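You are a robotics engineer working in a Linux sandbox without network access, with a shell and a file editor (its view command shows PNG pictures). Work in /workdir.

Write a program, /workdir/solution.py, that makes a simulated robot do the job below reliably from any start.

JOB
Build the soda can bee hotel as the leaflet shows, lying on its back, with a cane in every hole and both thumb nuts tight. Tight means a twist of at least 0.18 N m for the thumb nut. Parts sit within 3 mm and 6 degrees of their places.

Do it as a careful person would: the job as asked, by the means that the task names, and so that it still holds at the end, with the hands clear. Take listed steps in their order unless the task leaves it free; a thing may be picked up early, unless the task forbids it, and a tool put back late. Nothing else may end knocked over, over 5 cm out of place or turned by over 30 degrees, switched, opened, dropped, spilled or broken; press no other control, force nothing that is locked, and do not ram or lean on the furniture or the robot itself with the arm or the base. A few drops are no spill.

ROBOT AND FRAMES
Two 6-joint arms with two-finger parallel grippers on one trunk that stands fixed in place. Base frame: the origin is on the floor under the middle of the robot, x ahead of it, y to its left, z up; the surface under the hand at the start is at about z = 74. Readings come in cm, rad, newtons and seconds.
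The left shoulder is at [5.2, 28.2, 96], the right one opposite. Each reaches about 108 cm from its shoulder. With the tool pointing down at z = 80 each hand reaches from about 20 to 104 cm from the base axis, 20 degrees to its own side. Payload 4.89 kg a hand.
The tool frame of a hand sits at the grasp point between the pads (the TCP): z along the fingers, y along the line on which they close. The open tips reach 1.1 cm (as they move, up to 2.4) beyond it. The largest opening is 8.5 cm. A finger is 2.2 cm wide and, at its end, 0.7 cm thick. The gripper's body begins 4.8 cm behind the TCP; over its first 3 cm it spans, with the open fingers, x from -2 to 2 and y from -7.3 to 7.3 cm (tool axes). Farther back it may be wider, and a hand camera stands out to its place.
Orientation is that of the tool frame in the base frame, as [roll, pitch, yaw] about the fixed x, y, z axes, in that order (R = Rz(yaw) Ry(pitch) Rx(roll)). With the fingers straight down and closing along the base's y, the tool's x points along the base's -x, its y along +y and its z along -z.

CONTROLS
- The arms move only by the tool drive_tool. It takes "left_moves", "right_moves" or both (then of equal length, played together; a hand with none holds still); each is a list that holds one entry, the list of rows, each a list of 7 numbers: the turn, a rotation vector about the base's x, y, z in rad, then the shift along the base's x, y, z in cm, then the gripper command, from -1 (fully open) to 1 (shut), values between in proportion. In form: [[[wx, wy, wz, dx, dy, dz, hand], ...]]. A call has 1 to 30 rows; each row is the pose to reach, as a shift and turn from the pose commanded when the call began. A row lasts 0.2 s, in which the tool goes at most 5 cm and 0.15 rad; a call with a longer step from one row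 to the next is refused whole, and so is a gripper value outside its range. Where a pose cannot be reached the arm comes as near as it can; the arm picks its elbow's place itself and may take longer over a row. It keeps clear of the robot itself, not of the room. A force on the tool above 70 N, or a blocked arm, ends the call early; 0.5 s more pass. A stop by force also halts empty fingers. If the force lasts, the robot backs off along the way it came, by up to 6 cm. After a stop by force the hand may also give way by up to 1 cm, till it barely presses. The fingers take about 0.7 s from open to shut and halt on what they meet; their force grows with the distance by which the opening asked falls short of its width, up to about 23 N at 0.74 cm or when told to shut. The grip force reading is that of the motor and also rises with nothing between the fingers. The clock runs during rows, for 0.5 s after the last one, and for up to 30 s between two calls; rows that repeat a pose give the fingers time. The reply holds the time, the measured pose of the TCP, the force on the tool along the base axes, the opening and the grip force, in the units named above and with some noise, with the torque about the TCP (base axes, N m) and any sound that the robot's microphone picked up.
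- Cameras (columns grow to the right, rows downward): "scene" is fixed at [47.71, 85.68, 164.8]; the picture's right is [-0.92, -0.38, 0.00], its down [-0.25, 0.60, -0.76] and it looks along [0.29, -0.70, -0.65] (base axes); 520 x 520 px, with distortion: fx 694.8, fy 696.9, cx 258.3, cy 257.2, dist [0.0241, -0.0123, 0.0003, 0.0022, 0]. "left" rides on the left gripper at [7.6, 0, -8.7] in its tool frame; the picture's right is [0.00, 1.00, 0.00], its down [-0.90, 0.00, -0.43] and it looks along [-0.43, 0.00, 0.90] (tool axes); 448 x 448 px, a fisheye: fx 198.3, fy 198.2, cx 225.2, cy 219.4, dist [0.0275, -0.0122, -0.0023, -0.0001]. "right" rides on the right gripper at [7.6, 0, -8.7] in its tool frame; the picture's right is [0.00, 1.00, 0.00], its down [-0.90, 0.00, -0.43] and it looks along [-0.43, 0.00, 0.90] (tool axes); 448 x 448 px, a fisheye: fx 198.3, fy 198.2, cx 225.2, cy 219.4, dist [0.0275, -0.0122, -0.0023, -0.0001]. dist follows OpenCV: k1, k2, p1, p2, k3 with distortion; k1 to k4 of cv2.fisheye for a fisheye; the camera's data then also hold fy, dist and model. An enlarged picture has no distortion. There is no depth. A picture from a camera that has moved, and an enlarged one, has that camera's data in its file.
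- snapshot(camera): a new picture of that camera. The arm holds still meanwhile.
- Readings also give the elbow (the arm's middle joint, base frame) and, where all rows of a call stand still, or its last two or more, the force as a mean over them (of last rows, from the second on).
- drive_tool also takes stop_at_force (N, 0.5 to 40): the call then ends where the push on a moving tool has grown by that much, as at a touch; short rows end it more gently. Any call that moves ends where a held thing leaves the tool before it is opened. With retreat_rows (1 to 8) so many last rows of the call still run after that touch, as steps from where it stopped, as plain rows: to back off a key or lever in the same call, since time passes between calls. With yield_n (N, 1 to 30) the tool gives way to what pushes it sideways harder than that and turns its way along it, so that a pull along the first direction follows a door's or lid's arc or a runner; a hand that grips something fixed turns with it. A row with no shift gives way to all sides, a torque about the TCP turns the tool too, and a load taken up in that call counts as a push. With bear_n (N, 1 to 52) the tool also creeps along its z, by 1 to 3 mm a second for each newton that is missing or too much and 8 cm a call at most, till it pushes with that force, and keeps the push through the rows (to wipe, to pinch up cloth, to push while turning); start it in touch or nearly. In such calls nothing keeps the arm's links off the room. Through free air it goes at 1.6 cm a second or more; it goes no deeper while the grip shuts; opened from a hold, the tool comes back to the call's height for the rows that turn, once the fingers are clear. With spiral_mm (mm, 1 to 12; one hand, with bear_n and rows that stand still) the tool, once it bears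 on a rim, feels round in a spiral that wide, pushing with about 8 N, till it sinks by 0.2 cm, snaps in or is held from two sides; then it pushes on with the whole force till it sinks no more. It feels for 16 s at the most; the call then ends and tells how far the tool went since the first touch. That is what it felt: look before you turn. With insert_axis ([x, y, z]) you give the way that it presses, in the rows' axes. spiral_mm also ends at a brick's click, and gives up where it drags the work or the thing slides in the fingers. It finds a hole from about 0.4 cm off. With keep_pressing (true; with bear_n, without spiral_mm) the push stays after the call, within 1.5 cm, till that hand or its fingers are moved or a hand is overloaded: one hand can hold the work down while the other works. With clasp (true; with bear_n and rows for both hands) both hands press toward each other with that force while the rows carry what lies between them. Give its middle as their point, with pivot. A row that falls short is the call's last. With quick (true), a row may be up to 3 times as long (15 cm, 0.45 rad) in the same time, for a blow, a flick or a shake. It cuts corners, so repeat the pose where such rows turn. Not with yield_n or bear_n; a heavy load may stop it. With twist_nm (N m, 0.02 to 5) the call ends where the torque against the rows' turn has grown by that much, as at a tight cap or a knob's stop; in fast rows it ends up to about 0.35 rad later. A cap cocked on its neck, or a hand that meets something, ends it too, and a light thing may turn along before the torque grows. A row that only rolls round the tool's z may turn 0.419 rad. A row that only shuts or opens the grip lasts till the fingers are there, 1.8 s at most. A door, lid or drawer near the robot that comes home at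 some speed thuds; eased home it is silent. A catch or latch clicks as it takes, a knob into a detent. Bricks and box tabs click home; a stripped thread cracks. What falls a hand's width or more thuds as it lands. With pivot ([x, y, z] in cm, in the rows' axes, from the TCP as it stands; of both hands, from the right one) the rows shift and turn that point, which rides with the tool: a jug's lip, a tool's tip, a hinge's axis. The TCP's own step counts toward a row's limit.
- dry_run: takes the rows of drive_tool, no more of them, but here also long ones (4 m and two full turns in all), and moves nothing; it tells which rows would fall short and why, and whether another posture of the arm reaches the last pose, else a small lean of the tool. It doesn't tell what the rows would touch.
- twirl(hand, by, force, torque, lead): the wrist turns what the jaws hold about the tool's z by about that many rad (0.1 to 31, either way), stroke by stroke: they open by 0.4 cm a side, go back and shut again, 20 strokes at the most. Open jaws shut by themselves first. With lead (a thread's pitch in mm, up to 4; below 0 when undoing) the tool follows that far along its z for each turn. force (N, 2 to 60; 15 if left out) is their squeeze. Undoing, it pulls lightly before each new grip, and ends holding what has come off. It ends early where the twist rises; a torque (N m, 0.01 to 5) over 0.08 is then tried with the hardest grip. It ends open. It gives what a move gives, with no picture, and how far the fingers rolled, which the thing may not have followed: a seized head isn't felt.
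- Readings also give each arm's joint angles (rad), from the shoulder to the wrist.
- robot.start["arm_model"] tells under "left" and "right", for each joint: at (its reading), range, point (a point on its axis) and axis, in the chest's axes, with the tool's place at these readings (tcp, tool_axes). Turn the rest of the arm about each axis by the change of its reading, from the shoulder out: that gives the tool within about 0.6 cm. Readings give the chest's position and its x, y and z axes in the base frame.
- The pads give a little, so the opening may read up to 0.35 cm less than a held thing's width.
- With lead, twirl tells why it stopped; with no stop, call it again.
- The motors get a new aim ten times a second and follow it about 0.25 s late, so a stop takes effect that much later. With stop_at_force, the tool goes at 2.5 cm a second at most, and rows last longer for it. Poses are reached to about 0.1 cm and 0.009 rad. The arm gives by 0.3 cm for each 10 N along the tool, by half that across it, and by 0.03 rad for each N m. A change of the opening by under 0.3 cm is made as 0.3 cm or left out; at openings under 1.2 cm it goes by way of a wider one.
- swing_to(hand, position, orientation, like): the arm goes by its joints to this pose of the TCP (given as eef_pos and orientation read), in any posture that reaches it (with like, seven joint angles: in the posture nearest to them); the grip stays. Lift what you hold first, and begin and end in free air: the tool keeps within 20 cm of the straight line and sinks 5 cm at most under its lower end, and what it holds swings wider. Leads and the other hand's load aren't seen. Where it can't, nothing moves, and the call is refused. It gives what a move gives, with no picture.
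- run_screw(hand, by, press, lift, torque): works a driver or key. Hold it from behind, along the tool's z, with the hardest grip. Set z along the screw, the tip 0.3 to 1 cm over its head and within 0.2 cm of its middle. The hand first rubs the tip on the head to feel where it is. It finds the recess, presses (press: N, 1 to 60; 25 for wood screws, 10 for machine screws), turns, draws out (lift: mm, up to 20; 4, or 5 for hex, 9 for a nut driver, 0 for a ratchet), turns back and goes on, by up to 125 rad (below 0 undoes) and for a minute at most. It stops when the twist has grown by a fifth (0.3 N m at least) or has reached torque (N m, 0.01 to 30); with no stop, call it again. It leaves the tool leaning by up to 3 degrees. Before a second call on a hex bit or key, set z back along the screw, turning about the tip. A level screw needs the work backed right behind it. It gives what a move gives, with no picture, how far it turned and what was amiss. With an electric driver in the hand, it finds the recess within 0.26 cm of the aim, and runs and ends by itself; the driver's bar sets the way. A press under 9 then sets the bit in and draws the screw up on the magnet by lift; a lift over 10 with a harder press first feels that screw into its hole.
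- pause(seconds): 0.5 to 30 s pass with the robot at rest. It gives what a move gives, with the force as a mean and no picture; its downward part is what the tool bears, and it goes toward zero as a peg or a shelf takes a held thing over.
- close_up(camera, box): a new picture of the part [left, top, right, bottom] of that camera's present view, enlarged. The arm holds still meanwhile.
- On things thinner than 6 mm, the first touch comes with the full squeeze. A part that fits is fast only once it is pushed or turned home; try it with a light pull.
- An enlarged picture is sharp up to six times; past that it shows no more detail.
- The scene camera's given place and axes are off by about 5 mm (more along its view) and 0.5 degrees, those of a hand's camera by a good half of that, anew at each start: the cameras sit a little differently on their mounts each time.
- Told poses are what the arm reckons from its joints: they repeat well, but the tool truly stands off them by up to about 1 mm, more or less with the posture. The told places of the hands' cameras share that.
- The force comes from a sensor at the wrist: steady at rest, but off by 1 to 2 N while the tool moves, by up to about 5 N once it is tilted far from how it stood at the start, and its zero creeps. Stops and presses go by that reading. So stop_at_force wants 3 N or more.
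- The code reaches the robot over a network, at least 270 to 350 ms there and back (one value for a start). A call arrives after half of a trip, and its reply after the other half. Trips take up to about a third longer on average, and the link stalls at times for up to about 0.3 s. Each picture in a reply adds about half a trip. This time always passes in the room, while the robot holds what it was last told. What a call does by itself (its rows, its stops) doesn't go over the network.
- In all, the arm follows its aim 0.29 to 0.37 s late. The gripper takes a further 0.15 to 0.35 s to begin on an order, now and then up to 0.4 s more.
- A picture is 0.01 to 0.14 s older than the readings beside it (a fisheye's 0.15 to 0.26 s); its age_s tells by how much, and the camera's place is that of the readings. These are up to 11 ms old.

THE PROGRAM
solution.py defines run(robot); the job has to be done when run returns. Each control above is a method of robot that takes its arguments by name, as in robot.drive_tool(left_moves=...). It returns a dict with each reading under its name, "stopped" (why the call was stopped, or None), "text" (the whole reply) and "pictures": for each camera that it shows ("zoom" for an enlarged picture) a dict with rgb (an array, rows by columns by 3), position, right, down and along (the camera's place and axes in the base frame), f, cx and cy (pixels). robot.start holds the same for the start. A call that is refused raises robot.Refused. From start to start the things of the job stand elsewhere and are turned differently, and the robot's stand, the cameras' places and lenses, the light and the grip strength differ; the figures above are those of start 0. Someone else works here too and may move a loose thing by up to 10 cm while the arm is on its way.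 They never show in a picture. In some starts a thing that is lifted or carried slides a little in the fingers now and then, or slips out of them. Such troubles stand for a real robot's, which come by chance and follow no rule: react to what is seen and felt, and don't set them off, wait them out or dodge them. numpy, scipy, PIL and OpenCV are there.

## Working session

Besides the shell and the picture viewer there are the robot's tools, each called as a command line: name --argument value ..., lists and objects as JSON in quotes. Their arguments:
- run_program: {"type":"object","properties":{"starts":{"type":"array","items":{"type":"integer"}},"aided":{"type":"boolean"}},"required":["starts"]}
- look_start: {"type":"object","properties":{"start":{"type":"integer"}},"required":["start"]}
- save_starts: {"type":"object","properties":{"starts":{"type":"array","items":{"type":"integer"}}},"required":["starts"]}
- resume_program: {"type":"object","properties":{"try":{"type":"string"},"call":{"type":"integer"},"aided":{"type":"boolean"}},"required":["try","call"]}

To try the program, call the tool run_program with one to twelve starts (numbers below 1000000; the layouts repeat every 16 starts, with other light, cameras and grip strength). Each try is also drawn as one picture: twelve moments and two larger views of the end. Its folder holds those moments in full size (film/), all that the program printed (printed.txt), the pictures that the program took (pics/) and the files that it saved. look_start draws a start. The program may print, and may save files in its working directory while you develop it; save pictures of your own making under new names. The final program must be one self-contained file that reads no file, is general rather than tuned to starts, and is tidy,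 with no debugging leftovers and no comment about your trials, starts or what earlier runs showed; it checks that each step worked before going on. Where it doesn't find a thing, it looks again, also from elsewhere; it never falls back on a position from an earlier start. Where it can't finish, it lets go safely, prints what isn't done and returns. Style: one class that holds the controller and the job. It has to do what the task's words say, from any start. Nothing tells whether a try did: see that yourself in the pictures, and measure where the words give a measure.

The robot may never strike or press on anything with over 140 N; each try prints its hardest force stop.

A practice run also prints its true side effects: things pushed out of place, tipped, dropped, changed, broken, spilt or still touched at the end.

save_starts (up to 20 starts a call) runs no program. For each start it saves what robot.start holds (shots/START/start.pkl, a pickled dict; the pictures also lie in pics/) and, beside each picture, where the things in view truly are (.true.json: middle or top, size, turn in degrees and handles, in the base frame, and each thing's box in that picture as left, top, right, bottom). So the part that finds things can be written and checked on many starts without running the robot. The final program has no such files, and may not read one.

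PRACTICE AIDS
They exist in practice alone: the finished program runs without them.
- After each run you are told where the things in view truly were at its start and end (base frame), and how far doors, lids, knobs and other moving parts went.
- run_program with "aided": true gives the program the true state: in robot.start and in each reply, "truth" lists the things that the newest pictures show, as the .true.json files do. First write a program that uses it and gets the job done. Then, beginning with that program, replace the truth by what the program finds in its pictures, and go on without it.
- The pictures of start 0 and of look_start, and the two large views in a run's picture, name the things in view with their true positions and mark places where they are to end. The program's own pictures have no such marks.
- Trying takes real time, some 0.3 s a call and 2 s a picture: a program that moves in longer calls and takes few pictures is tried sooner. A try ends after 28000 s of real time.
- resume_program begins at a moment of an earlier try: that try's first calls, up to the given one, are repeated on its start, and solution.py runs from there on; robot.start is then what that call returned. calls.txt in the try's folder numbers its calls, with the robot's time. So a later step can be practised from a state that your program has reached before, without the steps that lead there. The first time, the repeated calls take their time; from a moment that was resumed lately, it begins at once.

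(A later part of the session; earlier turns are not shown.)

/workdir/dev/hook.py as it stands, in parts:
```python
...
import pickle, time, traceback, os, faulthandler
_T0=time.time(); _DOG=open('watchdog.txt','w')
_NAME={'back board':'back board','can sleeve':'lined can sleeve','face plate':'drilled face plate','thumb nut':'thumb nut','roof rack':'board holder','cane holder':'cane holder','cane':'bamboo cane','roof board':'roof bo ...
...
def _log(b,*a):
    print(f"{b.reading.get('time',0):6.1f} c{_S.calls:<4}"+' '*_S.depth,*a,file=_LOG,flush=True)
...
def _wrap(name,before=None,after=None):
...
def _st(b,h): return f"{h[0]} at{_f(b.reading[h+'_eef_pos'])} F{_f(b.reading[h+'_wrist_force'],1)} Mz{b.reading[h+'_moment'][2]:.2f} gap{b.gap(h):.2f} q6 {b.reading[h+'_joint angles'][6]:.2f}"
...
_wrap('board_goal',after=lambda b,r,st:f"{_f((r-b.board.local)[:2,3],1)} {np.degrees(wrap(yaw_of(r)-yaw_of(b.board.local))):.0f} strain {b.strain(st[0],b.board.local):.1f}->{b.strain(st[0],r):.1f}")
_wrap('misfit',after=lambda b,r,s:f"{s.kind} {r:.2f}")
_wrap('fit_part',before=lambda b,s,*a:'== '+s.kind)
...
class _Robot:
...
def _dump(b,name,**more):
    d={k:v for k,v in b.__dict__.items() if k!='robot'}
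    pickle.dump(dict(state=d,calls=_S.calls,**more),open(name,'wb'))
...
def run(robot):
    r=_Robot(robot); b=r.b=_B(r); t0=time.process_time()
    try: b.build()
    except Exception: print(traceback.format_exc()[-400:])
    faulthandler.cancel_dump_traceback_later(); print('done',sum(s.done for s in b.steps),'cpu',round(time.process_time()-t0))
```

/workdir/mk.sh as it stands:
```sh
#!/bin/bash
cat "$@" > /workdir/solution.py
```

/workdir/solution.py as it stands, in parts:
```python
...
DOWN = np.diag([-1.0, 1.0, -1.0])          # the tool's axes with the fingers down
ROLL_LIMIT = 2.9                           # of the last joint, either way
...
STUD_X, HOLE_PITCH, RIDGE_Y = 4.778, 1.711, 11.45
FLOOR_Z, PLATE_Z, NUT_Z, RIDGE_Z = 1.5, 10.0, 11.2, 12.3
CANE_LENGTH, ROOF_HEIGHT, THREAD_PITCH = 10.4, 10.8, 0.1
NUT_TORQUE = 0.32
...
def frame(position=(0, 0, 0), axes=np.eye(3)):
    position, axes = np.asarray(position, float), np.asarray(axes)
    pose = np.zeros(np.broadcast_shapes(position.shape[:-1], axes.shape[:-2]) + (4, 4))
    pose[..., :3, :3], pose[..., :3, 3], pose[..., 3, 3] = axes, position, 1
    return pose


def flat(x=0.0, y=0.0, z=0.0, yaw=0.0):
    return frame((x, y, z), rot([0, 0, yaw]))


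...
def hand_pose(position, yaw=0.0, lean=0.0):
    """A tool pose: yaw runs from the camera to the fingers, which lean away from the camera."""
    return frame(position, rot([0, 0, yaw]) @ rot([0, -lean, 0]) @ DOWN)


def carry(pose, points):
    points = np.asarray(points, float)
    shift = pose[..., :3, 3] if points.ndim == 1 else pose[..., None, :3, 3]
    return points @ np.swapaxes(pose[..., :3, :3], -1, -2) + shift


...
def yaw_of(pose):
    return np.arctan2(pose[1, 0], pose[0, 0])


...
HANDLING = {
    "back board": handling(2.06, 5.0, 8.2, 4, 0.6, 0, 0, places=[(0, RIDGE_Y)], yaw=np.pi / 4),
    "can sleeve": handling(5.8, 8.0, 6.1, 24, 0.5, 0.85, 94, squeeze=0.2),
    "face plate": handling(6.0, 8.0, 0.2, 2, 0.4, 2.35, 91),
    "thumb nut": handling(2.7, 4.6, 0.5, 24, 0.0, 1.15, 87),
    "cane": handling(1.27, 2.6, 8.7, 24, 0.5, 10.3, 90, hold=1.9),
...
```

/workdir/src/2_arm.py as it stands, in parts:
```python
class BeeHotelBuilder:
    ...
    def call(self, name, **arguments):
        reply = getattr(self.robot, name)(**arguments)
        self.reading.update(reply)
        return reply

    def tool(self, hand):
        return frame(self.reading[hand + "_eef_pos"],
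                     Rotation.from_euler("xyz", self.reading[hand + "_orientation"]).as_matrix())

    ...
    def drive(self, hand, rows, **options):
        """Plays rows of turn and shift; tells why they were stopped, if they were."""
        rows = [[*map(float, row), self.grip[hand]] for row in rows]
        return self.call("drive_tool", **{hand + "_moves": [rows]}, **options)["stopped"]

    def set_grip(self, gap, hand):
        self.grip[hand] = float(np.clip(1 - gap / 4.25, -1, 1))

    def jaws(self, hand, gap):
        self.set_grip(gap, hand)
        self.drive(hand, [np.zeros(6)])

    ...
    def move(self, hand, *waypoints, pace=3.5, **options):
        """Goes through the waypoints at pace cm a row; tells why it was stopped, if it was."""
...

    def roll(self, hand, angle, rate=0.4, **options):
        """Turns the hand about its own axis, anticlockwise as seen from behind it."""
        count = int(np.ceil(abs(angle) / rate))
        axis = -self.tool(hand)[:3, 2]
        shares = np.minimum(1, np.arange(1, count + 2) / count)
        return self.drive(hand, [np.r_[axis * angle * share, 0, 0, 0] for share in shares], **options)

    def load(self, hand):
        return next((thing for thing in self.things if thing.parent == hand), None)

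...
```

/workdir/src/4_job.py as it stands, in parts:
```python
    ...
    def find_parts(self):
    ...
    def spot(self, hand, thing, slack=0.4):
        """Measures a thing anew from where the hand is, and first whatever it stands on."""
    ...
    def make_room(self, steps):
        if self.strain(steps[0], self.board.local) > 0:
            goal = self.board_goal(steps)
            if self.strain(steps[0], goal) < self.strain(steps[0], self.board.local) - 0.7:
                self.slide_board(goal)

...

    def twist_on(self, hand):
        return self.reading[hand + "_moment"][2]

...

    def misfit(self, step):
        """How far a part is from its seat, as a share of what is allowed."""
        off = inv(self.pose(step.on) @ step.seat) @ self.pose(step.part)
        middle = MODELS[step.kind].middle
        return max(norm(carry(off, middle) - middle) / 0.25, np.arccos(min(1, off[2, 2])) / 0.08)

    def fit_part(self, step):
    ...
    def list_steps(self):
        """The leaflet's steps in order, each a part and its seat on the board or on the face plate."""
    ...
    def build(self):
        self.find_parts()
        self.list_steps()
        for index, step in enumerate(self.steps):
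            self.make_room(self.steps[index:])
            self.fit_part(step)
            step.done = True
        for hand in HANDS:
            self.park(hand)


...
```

run_program --starts '[10]' --aided true

```text
start 10: the program ran to its end; ended at 346 s after 173 calls; force stops 0; side effects: hotel nut1 is still touched; picture: runs/014_start10/film.png
truly, at the start (base frame, cm): back board middle [76.3, -3.5, 80.2], turned -177.0 degrees; lined can sleeve middle [65.6, 17.9, 78.2], turned -111.0 degrees; drilled face plate middle [69.7, -22.7, 74.6], turned -162.0 degrees; roof board middle [86.3, -25.7, 79.9], turned -80.0 degrees; roof board middle [91.2, -24.8, 79.9], turned -80.0 degrees; bamboo cane middle [73.2, 21.2, 79.7], turned -65.0 degrees; bamboo cane middle [74.7, 18.0, 79.7], turned -65.0 degrees; bamboo cane middle [76.2, 14.8, 79.7], turned -65.0 degrees; bamboo cane middle [77.6, 11.7, 79.7], turned -65.0 degrees; bamboo cane middle [77.6, 21.3, 79.7], turned -65.0 degrees; bamboo cane middle [79.1, 18.1, 79.7], turned -65.0 degrees; bamboo cane middle [80.5, 14.9, 79.7], turned -65.0 degrees; thumb nut middle [62.8, -9.1, 74.7], turned 116.0 degrees; thumb nut middle [69.5, -33.8, 74.7], turned -11.0 degrees; cane holder middle [77.2, 17.3, 75.5], turned -65.0 degrees; address label middle [69.5, -46.5, 81.5], turned -90.0 degrees
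truly, at the end (base frame, cm): back board middle [76.4, -3.8, 80.2], turned -179.0 degrees; lined can sleeve middle [76.3, 0.2, 79.7], turned -125.0 degrees; drilled face plate middle [76.3, 0.2, 84.6], turned -179.0 degrees; roof board middle [86.3, -25.7, 79.9], turned -80.0 degrees; roof board middle [91.2, -24.8, 79.9], turned -80.0 degrees; bamboo cane middle [73.2, 21.2, 79.7], turned -65.0 degrees; bamboo cane middle [74.7, 18.0, 79.7], turned -65.0 degrees; bamboo cane middle [76.2, 14.8, 79.7], turned -65.0 degrees; bamboo cane middle [77.6, 11.7, 79.7], turned -65.0 degrees; bamboo cane middle [77.6, 21.3, 79.7], turned -65.0 degrees; bamboo cane middle [79.1, 18.1, 79.7], turned -65.0 degrees; bamboo cane middle [80.5, 14.9, 79.7], turned -65.0 degrees; thumb nut middle [62.8, -9.1, 74.7], turned 116.0 degrees; thumb nut middle [81.1, 0.4, 85.9], turned 93.0 degrees; cane holder middle [77.2, 17.3, 75.5], turned -65.0 degrees; bee hotel leaflet middle [106.8, -12.9, 87.3], turned -90.0 degrees
r=f(**k); faulthandler.dump_traceback_later(150,exit=True,file=_DOG)
                                                                               ~^^^^^
           ~~~~~~~~~~~~^^
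Refused: the rows must be a list of 1 to 30 entries

done 2 cpu 11
```

```bash
cd /workdir; L=$(ls -d runs/*_start10 | tail -1); wc -l $L/log.txt; sed -n '/== face plate/,$p' $L/log.txt | grep -v 'fit back board' | cut -c8-150 | head -90
```

```text
133 runs/014_start10/log.txt
c64   fit_part == face plate
c64    plan face plate right cost 0.6 lean 11
c64    take 
c66     fit face plate  0.99 d[-0.03 0.04 -0.05] r[-0.0 0.0 0.1] err[0.04 -0.07 -0.05] tilt0 p 65
c68     fit face plate  0.92 d[0.00 0.01 -0.02] r[0.0 -0.0 -0.0] err[0.04 -0.06 -0.02] tilt0 p 67
c69     move r at[69.56 -22.84 76.25] F[-0.5 -0.4 -0.4] Mz0.01 gap8.07 q6 -0.22 off[0.06 -0.00 0.02] 0.5deg 
c70     jaws 5.2 r at[69.56 -22.84 76.25] F[-0.4 -0.2 -0.2] Mz0.00 gap6.00 q6 -0.22 f34.5
c72    fit face plate held 0.83 d[0.07 -0.09 -0.02] r[-0.1 -0.3 -0.4] err[0.09 -0.06 -0.04] tilt0 p 71
c72    set_in 
c75     fit face plate held 0.92 d[-0.01 -0.02 0.01] r[0.2 -0.0 0.0] err[-0.00 -0.12 -0.01] tilt0 p 73 74
c76     move r at[75.97 0.50 89.19] F[-0.5 0.2 -0.3] Mz0.00 gap6.00 q6 0.35 off[0.01 -0.06 0.04] 0.1deg 
c78     fit face plate held 0.94 d[0.01 0.01 -0.01] r[-0.2 0.0 0.1] err[0.00 -0.08 -0.01] tilt0 p 76 77
c81     fit face plate held 0.92 d[0.00 0.00 -0.01] r[-0.1 -0.1 -0.0] err[0.02 -0.05 -0.04] tilt0 p 79 80
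c82     move r at[75.95 0.59 87.97] F[-0.2 -0.3 -0.3] Mz0.02 gap6.00 q6 0.35 off[-0.01 0.04 -0.01] 0.1deg 
c83     move r at[75.97 0.56 86.28] F[-0.7 -0.3 2.6] Mz0.01 gap6.00 q6 0.35 off[0.01 0.01 0.15] 0.2deg 
c84     fit face plate held 0.78 d[0.00 -0.00 0.01] r[0.1 0.2 -0.0] err[0.01 -0.12 -0.01] tilt0 p 83
c85    jaws 7.0 r at[75.96 0.55 86.11] F[0.1 -0.2 -0.6] Mz0.00 gap7.04 q6 0.35 f0.1
c88    fit face plate  0.93 d[0.04 0.04 -0.04] r[-0.1 -0.1 0.2] err[0.02 -0.10 -0.01] tilt0 p 86 87
c88    misfit face plate 0.27
c88   fit_part == thumb nut
c88    plan thumb nut right cost 1.4 lean 0
c88    take 
c90     fit thumb nut  0.91 d[0.01 0.01 0.02] r[-0.0 -0.0 0.0] err[0.07 -0.04 0.02] tilt0 p 89
c92     fit thumb nut  0.62 d[-0.03 0.02 -0.02] r[-0.0 -0.0 -0.0] err[0.04 -0.03 -0.02] tilt0 p 91
c93     move r at[69.59 -33.84 76.85] F[0.4 -0.9 0.1] Mz0.01 gap4.64 q6 1.49 off[0.05 -0.01 0.01] 0.3deg 
c94     jaws 1.9 r at[69.60 -33.84 76.86] F[0.4 -0.6 0.3] Mz0.01 gap2.72 q6 1.49 f34.0
c96    fit thumb nut held 0.69 d[-0.11 -0.03 -0.06] r[1.8 -0.4 0.0] err[-0.12 -0.03 -0.07] tilt0 p 95
c96    set_in 
c99     fit thumb nut held 0.72 d[0.00 0.00 -0.00] r[0.1 0.1 0.0] err[0.09 0.00 -0.07] tilt1 p 97 98
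c100    move r at[80.92 0.75 89.74] F[0.3 0.1 0.0] Mz0.02 gap2.72 q6 0.06 off[0.07 -0.05 -0.06] 0.1deg 
c102    fit thumb nut held 0.69 d[-0.01 0.01 0.01] r[0.1 0.1 0.0] err[0.12 -0.02 -0.08] tilt1 p 100 101
c105    fit thumb nut held 0.71 d[0.00 -0.01 0.00] r[-0.1 0.1 -0.0] err[0.14 -0.06 -0.03] tilt1 p 103 104
c107    move r at[80.90 0.71 88.73] F[0.2 -0.5 0.6] Mz0.00 gap2.72 q6 0.06 off[0.03 -0.06 0.16] 0.2deg stopped in row 12 (right hand): the forc
c108    fit thumb nut held 0.67 d[0.03 0.02 0.01] r[-0.6 1.3 -0.0] err[0.13 -0.06 0.02] tilt0 p 107
c108   screw 
c109    roll -2.84 r at[80.85 0.73 88.52] F[-2.3 -1.2 10.7] Mz0.05 gap2.60 q6 2.90 
c111    jaws 3.9 r at[80.85 0.73 88.52] F[-0.1 -0.8 0.4] Mz0.01 gap3.93 q6 2.88 f0.0
c112    roll 5.39 r at[80.90 0.74 88.22] F[0.1 -0.2 0.3] Mz-0.01 gap3.93 q6 -2.51 
c114    fit thumb nut  0.77 d[-0.09 0.08 -0.04] r[0.6 -0.9 -0.0] err[0.00 -0.00 -0.09] tilt0 p 112 113
c116    jaws 1.9 r at[80.92 0.70 88.60] F[0.1 -0.5 0.0] Mz0.01 gap2.69 q6 -2.52 f33.8
c117    roll -5.42 r at[80.93 0.66 88.45] F[-1.7 -1.4 11.6] Mz0.04 gap2.60 q6 2.90 
c119    jaws 3.9 r at[80.93 0.66 88.46] F[0.3 -0.9 -0.1] Mz0.00 gap3.93 q6 2.89 f0.1
c120    roll 5.39 r at[80.93 0.69 88.10] F[0.4 0.0 -0.2] Mz0.00 gap3.93 q6 -2.50 
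c122    fit thumb nut  0.72 d[0.02 -0.00 0.01] r[0.0 -0.5 -0.0] err[-0.06 -0.06 -0.05] tilt0 p 120 121
c124    jaws 1.9 r at[80.89 0.59 88.48] F[0.3 -0.3 -0.5] Mz0.03 gap2.69 q6 -2.50 f34.5
c125    roll -5.40 r at[80.91 0.53 88.36] F[-1.4 -1.2 13.2] Mz0.01 gap2.60 q6 2.90 
c127    jaws 3.9 r at[80.91 0.53 88.36] F[0.1 -0.3 0.3] Mz-0.02 gap3.93 q6 2.90 f0.0
c128    roll 5.39 r at[80.96 0.55 88.10] F[-0.5 -0.4 0.1] Mz0.01 gap3.93 q6 -2.48 
c130    fit thumb nut  0.81 d[0.00 -0.00 0.03] r[-1.6 -1.9 0.0] err[0.04 0.02 -0.02] tilt0 p 128 129
c132    jaws 1.9 r at[80.95 0.56 88.43] F[0.3 -1.0 -0.1] Mz0.01 gap2.69 q6 -2.49 f33.9
c133    roll -5.39 r at[80.96 0.54 88.25] F[-2.1 -2.0 11.8] Mz0.00 gap2.57 q6 2.90 
c135    jaws 3.9 r at[80.96 0.54 88.26] F[0.0 -1.1 0.2] Mz-0.02 gap3.93 q6 2.90 f0.0
c136    roll 5.39 r at[80.93 0.54 87.85] F[0.3 0.0 -0.8] Mz0.01 gap3.93 q6 -2.48 
c138    fit thumb nut  0.77 d[-0.01 0.01 -0.03] r[-0.1 -0.0 -0.0] err[-0.07 0.01 -0.03] tilt0 p 136 137
c140    jaws 1.9 r at[80.91 0.48 88.38] F[0.1 -0.1 -0.5] Mz0.02 gap2.69 q6 -2.48 f34.3
c141    roll -5.38 r at[80.94 0.45 88.25] F[-1.8 -1.8 12.3] Mz0.04 gap2.57 q6 2.90 
c143    jaws 3.9 r at[80.94 0.45 88.25] F[0.1 -0.4 -0.2] Mz0.00 gap3.93 q6 2.90 f0.0
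c144    roll 5.39 r at[80.92 0.47 87.90] F[0.2 -1.0 0.2] Mz0.02 gap3.93 q6 -2.50 
c146    fit thumb nut  0.83 d[-0.01 -0.01 0.00] r[0.1 0.1 -0.0] err[-0.04 -0.06 -0.01] tilt0 p 144 145
c148    jaws 1.9 r at[81.03 0.44 88.25] F[0.1 -0.4 -0.4] Mz0.00 gap2.69 q6 -2.50 f34.1
c149    roll -5.40 r at[81.03 0.48 88.07] F[0.2 0.8 13.3] Mz0.04 gap2.60 q6 2.90 
c151    jaws 3.9 r at[81.02 0.48 88.07] F[0.5 -0.1 0.5] Mz-0.01 gap3.93 q6 2.88 f0.2
c152    roll 5.39 r at[80.97 0.39 87.72] F[1.1 -0.8 -0.6] Mz0.00 gap3.93 q6 -2.51 
c154    fit thumb nut  0.83 d[-0.00 0.01 -0.01] r[-0.4 0.4 -0.0] err[-0.05 -0.02 0.01] tilt0 p 152 153
c156    jaws 1.9 r at[80.99 0.41 88.15] F[0.2 -0.5 -0.1] Mz0.03 gap2.69 q6 -2.50 f33.6
c157    roll -5.40 r at[80.99 0.43 87.99] F[0.0 1.1 11.8] Mz0.02 gap2.57 q6 2.90 
c159    jaws 3.9 r at[80.99 0.43 87.99] F[0.4 0.1 0.3] Mz-0.01 gap3.93 q6 2.90 f0.1
c160    roll 5.39 r at[80.98 0.42 87.66] F[0.0 0.1 0.2] Mz0.00 gap3.93 q6 -2.49 
c162    fit thumb nut  0.81 d[0.02 -0.01 0.03] r[-0.0 -0.2 0.0] err[-0.02 -0.02 -0.06] tilt0 p 160 161
c164    jaws 1.9 r at[80.94 0.34 88.13] F[0.4 -0.5 -0.6] Mz0.01 gap2.69 q6 -2.49 f34.9
c165    roll -5.39 r at[81.00 0.36 88.08] F[0.5 0.0 0.2] Mz-0.14 gap2.60 q6 -0.86 stopped in row 10 (right hand): the torq
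c167    jaws 3.9 r at[81.06 0.41 88.22] F[0.1 -0.6 0.0] Mz0.01 gap3.93 q6 -0.87 f0.0
c168    roll 5.39 r at[81.04 0.48 88.39] F[0.1 0.1 0.0] Mz-0.01 gap3.93 q6 -3.06 
c170    fit thumb nut  0.79 d[-0.05 -0.03 -0.02] r[1.2 -0.8 0.0] err[0.00 -0.02 -0.01] tilt0 p 168 169
c172    jaws 1.9 r at[81.12 0.40 88.09] F[0.0 -0.9 0.4] Mz-0.01 gap2.72 q6 -3.06 f34.2
```

```bash
cd /workdir; python3 - <<'E'
s=open('src/4_job.py').read()
old=s[s.index('    def twist_on('):s.index('    def misfit(')]
new='''    def tighten(self, hand):
        """One stroke on a nut, bearing down so that the board stays put; gives the highest torque felt."""
        def torque():
            return self.reading[hand + "_moment"][2] - idle

        idle, press = self.reading[hand + "_moment"][2], dict(bear_n=14, keep_pressing=True)
        stopped = self.roll(hand, self.wrist(hand) - 2.2, 0.2, twist_nm=0.08, **press)
        highest = torque()
        for _ in range(16 if stopped or highest > 0.06 else 0):
            if highest >= NUT_TORQUE or self.wrist(hand) > ROLL_LIMIT:
                break
            self.roll(hand, -0.15 if torque() < 0.1 else -0.07, **press)
            highest = max(highest, torque())
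        return highest

    def screw(self, hand, nut):
        """Spins a nut down its stud, then takes it anew for each of the last strokes until it is tight."""
        way = HANDLING[nut.kind]
        self.call("twirl", hand=hand, by=29, lead=10 * THREAD_PITCH)
        self.set_grip(way.width + 1.2, hand)
        nut.local = flat(np.sign(nut.local[0, 3]) * STUD_X, 0, NUT_Z + 0.1)
        for stroke in range(8):
            self.roll(hand, self.wrist(hand) + 2.8, rise=0.5)
            stud = nut.local[:2, 3].round(0) / 5 * STUD_X
            if not self.spot(hand, nut, 0.3) or norm(nut.local[:2, 3] - stud) > 0.3:
                raise RuntimeError("the thumb nut is not on its stud")
            place = carry(self.board.local, (*stud, max(NUT_Z, nut.local[2, 3]) + way.grasps[0, 0, 2, 3]))
            self.move(hand, hand_pose(place, yaw_of(self.tool(hand) @ frame(axes=DOWN))))
            self.jaws(hand, way.width - way.squeeze)
            torque = self.tighten(hand)
            self.set_grip(way.width + 1.2, hand)
            self.drive(hand, [(0, 0, 0, 0, 0, 0.4)] * 5)
            if torque >= (NUT_TORQUE if stroke < 3 else 0.8 * NUT_TORQUE):
                return
        raise RuntimeError("the thumb nut does not tighten")

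'''
s=s.replace(old,new)
s=s.replace("""            self.make_room(self.steps[index:])
            self.fit_part(step)
            step.done = True
""","""            if not step.done:
                self.make_room(self.steps[index:])
                self.fit_part(step)
                step.done = True
""").replace("""        self.find_parts()
        self.list_steps()
""","""        if not self.steps:
            self.find_parts()
            self.list_steps()
""")
open('src/4_job.py','w').write(s)
s=open('src/2_arm.py').read()
old=s[s.index('    def roll('):s.index('    def load(')]
new='''    def wrist(self, hand):
        return self.reading[hand + "_joint angles"][6]

    def roll(self, hand, angle, rate=0.4, rise=0.0, **options):
        """Turns the hand about its own axis, anticlockwise as seen from behind it."""
        count = int(np.clip(np.ceil(abs(angle) / rate), 1, 29))
        axis = -self.tool(hand)[:3, 2]
        shares = np.minimum(1, np.arange(1, count + 2) / count)
        return self.drive(hand, [np.r_[axis * angle * share, 0, 0, rise] for share in shares], **options)

'''
s=s.replace(old,new)
open('src/2_arm.py','w').write(s)
s=open('dev/hook.py').read()
s=s.replace("    r=_Robot(robot); b=r.b=_B(r); t0=time.process_time()\n","""    r=_Robot(robot); t0=time.process_time()
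    if _RESUME:
        d=pickle.load(open(_RESUME,'rb')); b=r.b=_B.__new__(_B); b.__dict__.update(d['state']); b.robot=r; _S.calls=d['calls']; _dump(b,'at0.pkl')
    else: b=r.b=_B(r)
""").replace("_T0=time.time();","_RESUME=None; _T0=time.time();")
s=s.replace("print(traceback.format_exc()[-400:])","print(traceback.format_exc()[-250:]); _log(b,traceback.format_exc())")
s=s.replace("_wrap('misfit'","_wrap('call',after=lambda b,r,n,**k:n=='twirl' and f\"twirl {_st(b,k['hand'])} {r['stopped']} {r['text'][-200:]!r}\")\n_wrap('misfit'")
open('dev/hook.py','w').write(s)
E
cat > dev.sh <<'E'
#!/bin/bash
# dev.sh [at-file]  -> solution.py with hook (optionally resuming)
cd /workdir; ./mk.sh src/*.py dev/hook.py; [ -n "$1" ] && echo "_RESUME='/workdir/$1'" >> solution.py; python3 -m py_compile solution.py
E
chmod +x dev.sh; ./dev.sh runs/014_start10/at88.pkl
```

```text
(no output)
```

resume_program --try "014_start10" --call 88 --aided true

```text
start 10: the program ran to its end; ended at 262 s after 19 calls; force stops 0; side effects: none; picture: runs/015_start10/film.png
truly, at the start (base frame, cm): back board middle [76.3, -3.5, 80.2], turned -177.0 degrees; lined can sleeve middle [65.6, 17.9, 78.2], turned -111.0 degrees; drilled face plate middle [69.7, -22.7, 74.6], turned -162.0 degrees; roof board middle [86.3, -25.7, 79.9], turned -80.0 degrees; roof board middle [91.2, -24.8, 79.9], turned -80.0 degrees; bamboo cane middle [73.2, 21.2, 79.7], turned -65.0 degrees; bamboo cane middle [74.7, 18.0, 79.7], turned -65.0 degrees; bamboo cane middle [76.2, 14.8, 79.7], turned -65.0 degrees; bamboo cane middle [77.6, 11.7, 79.7], turned -65.0 degrees; bamboo cane middle [77.6, 21.3, 79.7], turned -65.0 degrees; bamboo cane middle [79.1, 18.1, 79.7],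 turned -65.0 degrees; bamboo cane middle [80.5, 14.9, 79.7], turned -65.0 degrees; thumb nut middle [62.8, -9.1, 74.7], turned 116.0 degrees; thumb nut middle [69.5, -33.8, 74.7], turned -11.0 degrees; cane holder middle [77.2, 17.3, 75.5], turned -65.0 degrees; address label middle [69.5, -46.5, 81.5], turned -90.0 degrees
truly, at the end (base frame, cm): back board middle [76.4, -3.4, 80.2], turned -177.0 degrees; lined can sleeve middle [76.2, 0.6, 79.7], turned -124.0 degrees; drilled face plate middle [76.2, 0.6, 84.6], turned -177.0 degrees; roof board middle [86.3, -25.7, 79.9], turned -80.0 degrees; roof board middle [91.2, -24.8, 79.9], turned -80.0 degrees; bamboo cane middle [73.2, 21.2, 79.7], turned -65.0 degrees; bamboo cane middle [74.7, 18.0, 79.7], turned -65.0 degrees; bamboo cane middle [76.2, 14.8, 79.7], turned -65.0 degrees; bamboo cane middle [77.6, 11.7, 79.7], turned -65.0 degrees; bamboo cane middle [77.6, 21.3, 79.7], turned -65.0 degrees; bamboo cane middle [79.1, 18.1, 79.7], turned -65.0 degrees; bamboo cane middle [80.5, 14.9, 79.7], turned -65.0 degrees; thumb nut middle [62.8, -9.1, 74.7], turned 116.0 degrees; thumb nut middle [81.0, 0.8, 86.2], turned 116.0 degrees; cane holder middle [77.2, 17.3, 75.5], turned -65.0 degrees; bee hotel leaflet middle [106.8, -12.9, 87.3], turned -90.0 degrees
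           ~~~~~~~~~~~~^^
Refused: row 1 steps farther than a row can; nothing moved

done 2 cpu 1
```

```bash
cd /workdir; L=$(ls -d runs/*_start10 | tail -1); wc -l $L/log.txt; sed -n '/screw/,$p' $L/log.txt | grep -v 'fit back board' | cut -c8-150 | head -100
```

```text
62 runs/015_start10/log.txt
c105   screw 
c106    call twirl r at[80.95 0.89 88.36] F[0.3 -0.9 -0.2] Mz0.01 gap4.11 q6 2.67 None '0.723, 1.759, 1.578, 2.669]\nright_elbow: [39.39, -28.4
c107  Traceback (most recent call last):
"solution.py", line 1190, in run
: b.build()
  ~~~~~~~^^
"solution.py", line 1100, in build
f.fit_part(step)
~~~~~~~~~~^^^^^^
"solution.py", line 1128, in g
: r=f(b,*a,**k)
    ~^^^^^^^^^^
"solution.py", line 1069, in fit_part
f.screw(hand, part)
~~~~~~~^^^^^^^^^^^^
"solution.py", line 1128, in g
: r=f(b,*a,**k)
    ~^^^^^^^^^^
"solution.py", line 1037, in screw
f.roll(hand, self.wrist(hand) + 2.8, rise=0.5)
~~~~~~^^^^^^^^^^^^^^^^^^^^^^^^^^^^^^^^^^^^^^^^
"solution.py", line 1128, in g
: r=f(b,*a,**k)
    ~^^^^^^^^^^
"solution.py", line 378, in roll
urn self.drive(hand, [np.r_[axis * angle * share, 0, 0, rise] for share in shares], **options)
    ~~~~~~~~~~^^^^^^^^^^^^^^^^^^^^^^^^^^^^^^^^^^^^^^^^^^^^^^^^^^^^^^^^^^^^^^^^^^^^^^^^^^^^^^^^
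"solution.py", line 325, in drive
urn self.call("drive_tool", **{hand + "_moves": [rows]}, **options)["stopped"]
    ~~~~~~~~~^^^^^^^^^^^^^^^^^^^^^^^^^^^^^^^^^^^^^^^^^^^^^^^^^^^^^^
"solution.py", line 1128, in g
: r=f(b,*a,**k)
    ~^^^^^^^^^^
"solution.py", line 311, in call
ly = getattr(self.robot, name)(**arguments)
"solution.py", line 1172, in g
lthandler.dump_traceback_later(600,exit=True,file=_DOG); _S.calls+=1; r=f(**k); faulthandler.dump_traceback_later(150,exit=True,file=_DOG)
                                                                        ~^^^^^
urn self._answer()
    ~~~~~~~~~~~~^^
se Refused(got["refused"])
: row 1 steps farther than a row can; nothing moved
```

```bash
cd /workdir; L=runs/015_start10; grep -n 'twirl' $L/log.txt | head -2 | cut -c1-400; head -24 $L/log.txt | tail -7 | cut -c1-150; tail -4 $L/calls.txt; ls -a $L; python3 - <<'E'
s=open('src/2_arm.py').read()
s=s.replace("""        count = int(np.clip(np.ceil(abs(angle) / rate), 1, 29))
        axis = -self.tool(hand)[:3, 2]
        shares = np.minimum(1, np.arange(1, count + 2) / count)
""","""        count = int(np.clip(np.ceil(abs(angle) / rate), 1, 28))
        axis = -self.tool(hand)[:3, 2]
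        shares = np.minimum(1, np.arange(0 if rise else 1, count + 2) / count)
""")
open('src/2_arm.py','w').write(s)
s=open('dev/hook.py').read()
s=s.replace("{r['text'][-200:]!r}","{[l for l in r['text'].splitlines() if not l.startswith(('left','right_','chest','time','right joints'))]}")
s=s.replace("_log(b,traceback.format_exc())","open('error.txt','w').write(traceback.format_exc())")
open('dev/hook.py','w').write(s)
E
./dev.sh runs/014_start10/at88.pkl
```

```text
19: 261.9 c106    call twirl r at[80.95 0.89 88.36] F[0.3 -0.9 -0.2] Mz0.01 gap4.11 q6 2.67 None '0.723, 1.759, 1.578, 2.669]\nright_elbow: [39.39, -28.49, 118.61]\nchest position: [-0.01, -0.01, 96.02]\nchest axes: [[1.0, 0.0, 0.0], [0.0, 1.0, 0.0], [0.0, 0.0, 1.0]]\nfingers rolled: 18.326\nstrokes: 7'
 193.0 c105   screw 
 261.9 c106    call twirl r at[80.95 0.89 88.36] F[0.3 -0.9 -0.2] Mz0.01 gap4.11 q6 2.67 None '0.723, 1.759, 1.578, 2.669]\nright_elbow: [39.39, -28.4
 261.9 c107  Traceback (most recent call last):
  File "solution.py", line 1190, in run
    try: b.build()
         ~~~~~~~^^
  File "solution.py", line 1100, in build
103 191.4 s drive_tool
104 193.0 s drive_tool
105 193.3 s close_up
106 261.9 s twirl
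.
..
at0.pkl
at88.pkl
calls.txt
film
film.png
log.txt
pics
printed.txt
solution.py
states.pkl
watchdog.txt
```

resume_program --try "014_start10" --call 88 --aided true

```text
start 10: the program ran to its end; ended at 592 s after 172 calls; force stops 0; side effects: none; picture: runs/016_start10/film.png
truly, at the start (base frame, cm): back board middle [76.3, -3.5, 80.2], turned -177.0 degrees; lined can sleeve middle [65.6, 17.9, 78.2], turned -111.0 degrees; drilled face plate middle [69.7, -22.7, 74.6], turned -162.0 degrees; roof board middle [86.3, -25.7, 79.9], turned -80.0 degrees; roof board middle [91.2, -24.8, 79.9], turned -80.0 degrees; bamboo cane middle [73.2, 21.2, 79.7], turned -65.0 degrees; bamboo cane middle [74.7, 18.0, 79.7], turned -65.0 degrees; bamboo cane middle [76.2, 14.8, 79.7], turned -65.0 degrees; bamboo cane middle [77.6, 11.7, 79.7], turned -65.0 degrees; bamboo cane middle [77.6, 21.3, 79.7], turned -65.0 degrees; bamboo cane middle [79.1, 18.1, 79.7], turned -65.0 degrees; bamboo cane middle [80.5, 14.9, 79.7], turned -65.0 degrees; thumb nut middle [62.8, -9.1, 74.7], turned 116.0 degrees; thumb nut middle [69.5, -33.8, 74.7], turned -11.0 degrees; cane holder middle [77.2, 17.3, 75.5], turned -65.0 degrees; address label middle [69.5, -46.5, 81.5], turned -90.0 degrees
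truly, at the end (base frame, cm): back board middle [76.3, -4.0, 80.2], turned -177.0 degrees; lined can sleeve middle [76.1, 0.0, 79.7], turned -124.0 degrees; drilled face plate middle [76.1, 0.1, 84.6], turned -177.0 degrees; roof board middle [86.3, -25.7, 79.9], turned -80.0 degrees; roof board middle [91.2, -24.8, 79.9], turned -80.0 degrees; bamboo cane middle [73.2, 21.2, 79.7], turned -65.0 degrees; bamboo cane middle [74.7, 18.0, 79.7], turned -65.0 degrees; bamboo cane middle [76.2, 14.8, 79.7], turned -65.0 degrees; bamboo cane middle [77.6, 11.7, 79.7], turned -65.0 degrees; bamboo cane middle [77.6, 21.3, 79.7], turned -65.0 degrees; bamboo cane middle [79.1, 18.1, 79.7], turned -65.0 degrees; thumb nut middle [71.3, -0.2, 86.2], turned 140.0 degrees; thumb nut middle [80.9, 0.3, 85.9], turned 80.0 degrees; cane holder middle [77.2, 17.3, 75.5], turned -65.0 degrees; address label middle [69.5, -46.5, 81.5], turned -90.0 degrees; board holder middle [88.8, -25.3, 75.2], turned -80.0 degrees
~~~~~~~~~^^^^^^^^^^^^
  File "solution.py", line 1128, in g
    try: r=f(b,*a,**k)
           ~^^^^^^^^^^
  File "solution.py", line 1049, in screw
    raise RuntimeError("the thumb nut does not tighten")
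RuntimeError: the thumb nut does not tighten

done 3 cpu 7
```

```bash
cd /workdir; L=$(ls -d runs/*_start10 | tail -1); wc -l $L/log.txt; sed -n '/screw/,$p' $L/log.txt | grep -v 'fit back board' | cut -c8-230 | head -100
```

```text
143 runs/016_start10/log.txt
c111   screw 
c112    call twirl r at[80.97 0.69 88.38] F[-0.2 -0.3 -0.3] Mz0.00 gap3.93 q6 2.66 None ['fingers rolled: 18.326', 'strokes: 7']
c113    roll 5.46 r at[80.98 0.69 88.88] F[0.3 -0.5 -0.4] Mz-0.01 gap3.93 q6 -2.81 
c115    fit thumb nut  0.75 d[-0.00 0.02 0.21] r[0.2 0.5 0.0] err[0.04 -0.05 -0.01] tilt0 p 113 114
c117    jaws 1.9 r at[80.90 0.51 88.39] F[0.2 0.0 0.2] Mz0.02 gap2.60 q6 -2.81 f34.5
c118    roll -5.01 r at[80.94 0.45 88.27] F[-1.0 -3.1 14.3] Mz0.04 gap2.60 q6 2.20 
c120    roll 5.00 r at[80.92 0.55 88.39] F[0.2 -0.6 0.4] Mz-0.01 gap3.93 q6 -2.80 
c122    fit thumb nut  0.75 d[-0.03 -0.01 -0.16] r[-0.3 0.3 0.0] err[-0.09 -0.04 -0.17] tilt0 p 120 121
c124    jaws 1.9 r at[80.96 0.43 88.20] F[0.3 -0.5 0.3] Mz-0.01 gap2.75 q6 -2.80 f34.3
c125    roll -5.00 r at[80.98 0.43 87.81] F[-1.7 -1.0 14.4] Mz0.04 gap2.60 q6 2.20 
c127    roll 5.00 r at[80.96 0.43 87.97] F[0.5 -0.3 0.3] Mz-0.01 gap3.88 q6 -2.80 
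c129    fit thumb nut  0.74 d[-0.02 0.01 -0.07] r[0.1 0.4 -0.0] err[-0.08 -0.01 -0.14] tilt0 p 127 128
c131    jaws 1.9 r at[80.95 0.35 88.07] F[0.3 0.3 0.4] Mz-0.02 gap2.75 q6 -2.80 f34.2
c132    roll -5.00 r at[81.13 0.33 87.70] F[0.4 0.5 1.5] Mz-0.03 gap2.57 q6 0.58 stopped in row 18 (right hand): the torq
c133    roll -0.15 r at[81.13 0.32 87.69] F[-2.0 -1.1 16.4] Mz0.05 gap2.57 q6 0.72 
c134    roll -0.15 r at[81.13 0.31 87.70] F[-1.7 -0.9 14.6] Mz0.05 gap2.57 q6 0.87 
c135    roll -0.15 r at[81.14 0.29 87.70] F[-2.7 -1.3 14.2] Mz0.05 gap2.57 q6 1.02 
c136    roll -0.15 r at[81.14 0.29 87.70] F[-0.6 -1.2 12.2] Mz0.09 gap2.57 q6 1.17 
c137    roll -0.07 r at[81.15 0.30 87.69] F[-3.7 -3.3 14.3] Mz0.04 gap2.57 q6 1.24 
c138    roll -0.15 r at[81.15 0.28 87.70] F[-3.4 -2.9 15.0] Mz0.06 gap2.57 q6 1.39 
c139    roll -0.15 r at[81.14 0.27 87.70] F[-3.8 -4.3 14.4] Mz0.04 gap2.57 q6 1.54 
c140    roll -0.15 r at[81.13 0.26 87.70] F[-3.5 -3.7 14.2] Mz0.07 gap2.57 q6 1.68 
c141    roll -0.15 r at[81.13 0.27 87.70] F[-4.6 -4.3 14.6] Mz0.08 gap2.57 q6 1.83 
c142    roll -0.07 r at[81.13 0.27 87.69] F[-3.7 -3.7 12.5] Mz0.07 gap2.57 q6 1.91 
c143    roll -0.15 r at[81.12 0.29 87.69] F[-4.0 -3.3 15.0] Mz0.06 gap2.57 q6 2.06 
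c144    roll -0.15 r at[81.11 0.30 87.69] F[-4.7 -3.5 14.7] Mz0.09 gap2.57 q6 2.21 
c145    roll -0.07 r at[81.11 0.30 87.69] F[-2.4 -3.3 15.0] Mz0.17 gap2.57 q6 2.28 
c146    roll -0.07 r at[81.11 0.31 87.69] F[-3.1 -3.0 14.9] Mz0.16 gap2.57 q6 2.35 
c147    roll -0.07 r at[81.10 0.31 87.69] F[-2.8 -3.4 13.1] Mz0.10 gap2.57 q6 2.42 
c148    roll -0.07 r at[81.11 0.33 87.69] F[-4.2 -3.6 14.6] Mz0.05 gap2.57 q6 2.49 
c150    roll 5.29 r at[81.17 0.30 87.83] F[0.3 -0.4 0.1] Mz0.00 gap3.88 q6 -2.80 
c152    fit thumb nut  0.73 d[0.03 -0.01 -0.04] r[0.2 -0.4 -0.0] err[-0.07 -0.00 -0.07] tilt0 p 150 151
c154    jaws 1.9 r at[81.16 0.45 88.14] F[0.3 -0.6 -0.4] Mz0.01 gap2.75 q6 -2.80 f34.3
c155    roll -5.00 r at[81.20 0.43 87.80] F[1.2 -0.3 2.0] Mz-0.09 gap2.57 q6 1.44 stopped in row 22 (right hand): the torq
c156    roll -0.15 r at[81.20 0.44 87.80] F[-2.0 -1.5 14.1] Mz0.22 gap2.57 q6 1.58 
c157    roll -0.07 r at[81.20 0.44 87.79] F[-2.2 -2.0 13.6] Mz0.25 gap2.60 q6 1.65 
c158    roll -0.07 r at[81.21 0.44 87.77] F[-2.5 -1.9 13.9] Mz0.30 gap2.60 q6 1.71 
c159    roll -0.07 r at[81.22 0.44 87.75] F[-2.6 -2.5 13.5] Mz0.39 gap2.60 q6 1.78 
c161   jaws 3.7 r at[81.28 0.43 87.58] F[1.2 0.2 3.8] Mz0.03 gap3.64 q6 1.79 f0.0
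c162   move r at[81.24 0.41 91.38] F[0.2 -0.6 -0.2] Mz-0.02 gap3.64 q6 1.79 off[-0.04 -0.02 -0.20] 0.0deg 
c164   fit thumb nut  0.80 d[-0.05 0.05 0.05] r[0.1 0.0 0.0] err[-0.00 -0.02 0.06] tilt0 p 162 163
c164   misfit thumb nut 0.35
c164  fit_part == thumb nut
c164   plan thumb nut left cost 0.6 lean 0
c164   take 
c167    fit thumb nut  0.78 d[-0.04 0.03 0.03] r[0.0 -0.0 0.0] err[0.08 -0.02 0.03] tilt0 p 166
c169    fit thumb nut  0.61 d[-0.00 0.02 -0.01] r[0.0 -0.0 0.0] err[0.08 -0.01 -0.01] tilt0 p 168
c170    move l at[62.87 -9.10 76.84] F[-0.3 0.1 0.6] Mz0.01 gap4.64 q6 0.04 off[-0.01 0.01 0.00] 0.3deg 
c171    jaws 1.9 l at[62.87 -9.10 76.85] F[-0.5 0.0 1.1] Mz0.01 gap2.72 q6 0.04 f33.7
c173   fit thumb nut held 0.64 d[0.02 -0.08 -0.04] r[1.2 1.5 0.0] err[0.12 -0.17 -0.08] tilt0 p 172
c173   set_in 
c176    fit thumb nut held 0.79 d[-0.02 0.00 0.02] r[0.0 -0.2 0.0] err[0.06 -0.16 -0.05] tilt2 p 174 175
c177    move l at[71.69 0.31 89.69] F[-0.1 0.0 0.0] Mz0.02 gap2.72 q6 -0.13 off[0.04 -0.02 -0.03] 0.0deg 
c179    fit thumb nut held 0.78 d[0.01 -0.01 -0.01] r[-0.0 -0.1 0.0] err[0.07 -0.10 -0.11] tilt2 p 177 178
c182    fit thumb nut held 0.73 d[-0.00 -0.00 0.01] r[-0.4 -0.4 -0.0] err[0.06 -0.16 -0.08] tilt2 p 180 181
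c186    move l at[71.62 0.37 88.68] F[-0.4 0.2 1.0] Mz0.05 gap2.72 q6 -0.13 off[0.01 0.02 0.14] 0.0deg stopped in row 12 (left hand): the force on the to
c187    fit thumb nut held 0.57 d[-0.01 -0.00 -0.02] r[-0.1 -0.2 0.0] err[0.08 -0.14 -0.04] tilt0 p 186
c187   screw 
c188    call twirl l at[71.63 0.57 88.27] F[-0.5 0.1 0.1] Mz0.02 gap4.11 q6 -2.55 None ['fingers rolled: 18.151', 'strokes: 7']
c189    roll 0.25 l at[71.59 0.58 88.84] F[-0.7 0.2 -0.4] Mz0.01 gap3.81 q6 -2.31 
c191    fit thumb nut  0.78 d[-0.01 -0.01 0.18] r[-0.3 0.2 0.0] err[0.04 -0.08 -0.01] tilt0 p 189 190
c193    jaws 1.9 l at[71.52 0.43 88.28] F[0.1 0.3 0.4] Mz0.05 gap2.75 q6 -2.30 f34.3
c194    roll -4.50 l at[71.57 0.41 88.05] F[-2.9 1.3 10.6] Mz0.05 gap2.60 q6 -3.06 
c196    roll -0.26 l at[71.49 0.32 88.26] F[-0.4 0.4 -0.3] Mz0.02 gap3.88 q6 -3.06 
c198    fit thumb nut  0.80 d[-0.00 -0.00 0.00] r[0.4 -0.1 -0.0] err[0.06 -0.01 -0.01] tilt0 p 196 197
c200    jaws 1.9 l at[71.57 0.44 88.35] F[-0.7 0.2 -0.3] Mz0.01 gap2.60 q6 -3.06 f33.8
c201    roll -5.26 l at[71.58 0.33 88.35] F[-1.7 2.0 -0.1] Mz0.02 gap2.60 q6 -3.06 
c203    roll -0.26 l at[71.57 0.32 88.71] F[-0.4 0.3 -0.1] Mz0.00 gap3.93 q6 -3.06 
c205    fit thumb nut  0.80 d[0.00 -0.01 -0.01] r[0.1 0.2 0.0] err[0.07 -0.10 -0.03] tilt0 p 203 204
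c207    jaws 1.9 l at[71.51 0.23 88.33] F[-0.4 0.0 0.5] Mz0.02 gap2.60 q6 -3.06 f33.4
c208    roll -5.26 l at[71.51 0.23 88.33] F[-0.2 -0.1 0.4] Mz0.03 gap2.60 q6 -3.06 
c210    roll -0.26 l at[71.48 0.19 88.71] F[0.0 0.0 -0.1] Mz0.01 gap3.93 q6 -3.06 
c212    fit thumb nut  0.76 d[0.01 -0.00 0.02] r[-0.0 0.1 0.0] err[0.08 -0.06 -0.01] tilt0 p 210 211
c214    jaws 1.9 l at[71.62 0.22 88.31] F[0.0 0.1 0.2] Mz0.02 gap2.60 q6 -3.06 f34.5
c215    roll -5.26 l at[71.61 0.20 88.31] F[0.7 2.0 0.3] Mz0.03 gap2.60 q6 -3.06 
c217    roll -0.26 l at[71.58 0.19 88.71] F[-0.3 0.2 -0.3] Mz0.01 gap3.93 q6 -3.06 
c219    fit thumb nut  0.77 d[-0.01 0.02 -0.01] r[-0.1 -0.1 0.0] err[0.01 -0.02 -0.00] tilt0 p 217 218
c221    jaws 1.9 l at[71.48 0.14 88.35] F[-2.3 1.2 1.1] Mz0.04 gap2.60 q6 -3.06 f33.7
c222    roll -5.26 l at[71.48 0.14 88.35] F[-2.3 1.2 1.2] Mz0.04 gap2.60 q6 -3.06 
c224    roll -0.27 l at[71.46 0.14 88.75] F[-0.3 0.1 0.1] Mz0.01 gap3.93 q6 -3.06 
c226    fit thumb nut  0.79 d[0.02 -0.02 0.02] r[-0.1 0.1 0.0] err[0.02 -0.11 -0.00] tilt0 p 224 225
c228    jaws 1.9 l at[71.51 0.01 88.37] F[-0.3 0.6 2.9] Mz-0.01 gap2.60 q6 -3.06 f33.5
c229    roll -5.26 l at[71.51 0.01 88.37] F[1.0 2.3 2.9] Mz0.05 gap2.60 q6 -3.06 
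c230    roll -0.15 l at[71.51 -0.00 88.36] F[-0.7 3.5 10.7] Mz0.02 gap2.60 q6 -3.06 
c231    roll -0.15 l at[71.51 -0.00 88.36] F[-1.8 4.1 14.4] Mz0.00 gap2.60 q6 -3.06 
c232    roll -0.15 l at[71.50 -0.02 88.36] F[0.6 7.4 14.3] Mz-0.01 gap2.60 q6 -3.06 
c233    roll -0.15 l at[71.50 -0.03 88.36] F[0.4 7.7 14.5] Mz-0.02 gap2.60 q6 -3.06 
c234    roll -0.15 l at[71.50 -0.04 88.36] F[0.1 7.2 14.1] Mz-0.02 gap2.60 q6 -3.06 
c235    roll -0.15 l at[71.50 -0.05 88.36] F[0.3 6.9 14.1] Mz-0.01 gap2.60 q6 -3.06 
c236    roll -0.15 l at[71.50 -0.05 88.36] F[0.3 6.7 14.2] Mz-0.02 gap2.60 q6 -3.06 
c237    roll -0.15 l at[71.49 -0.06 88.36] F[0.4 6.4 14.2] Mz-0.02 gap2.60 q6 -3.06 
c238    roll -0.15 l at[71.49 -0.07 88.36] F[0.2 6.5 14.2] Mz-0.01 gap2.60 q6 -3.06 
c239    roll -0.15 l at[71.48 -0.07 88.36] F[0.5 6.2 14.2] Mz-0.02 gap2.60 q6 -3.06 
c240    roll -0.15 l at[71.48 -0.07 88.36] F[0.5 6.0 14.5] Mz-0.02 gap2.60 q6 -3.06 
c241    roll -0.15 l at[71.48 -0.08 88.35] F[0.5 5.7 14.1] Mz-0.02 gap2.60 q6 -3.06 
c242    roll -0.15 l at[71.48 -0.08 88.35] F[0.6 5.6 13.9] Mz-0.02 gap2.60 q6 -3.06 
c243    roll -0.15 l at[71.48 -0.09 88.35] F[0.3 5.6 13.8] Mz-0.02 gap2.60 q6 -3.06 
c244    roll -0.15 l at[71.48 -0.10 88.35] F[0.6 5.3 14.1] Mz-0.01 gap2.60 q6 -3.06 
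c245    roll -0.15 l at[71.48 -0.10 88.35] F[0.6 5.1 14.0] Mz-0.02 gap2.60 q6 -3.06 
c247    roll -0.26 l at[71.29 -0.42 88.57] F[-0.4 0.2 -0.2] Mz0.00 gap3.93 q6 -3.06 
```

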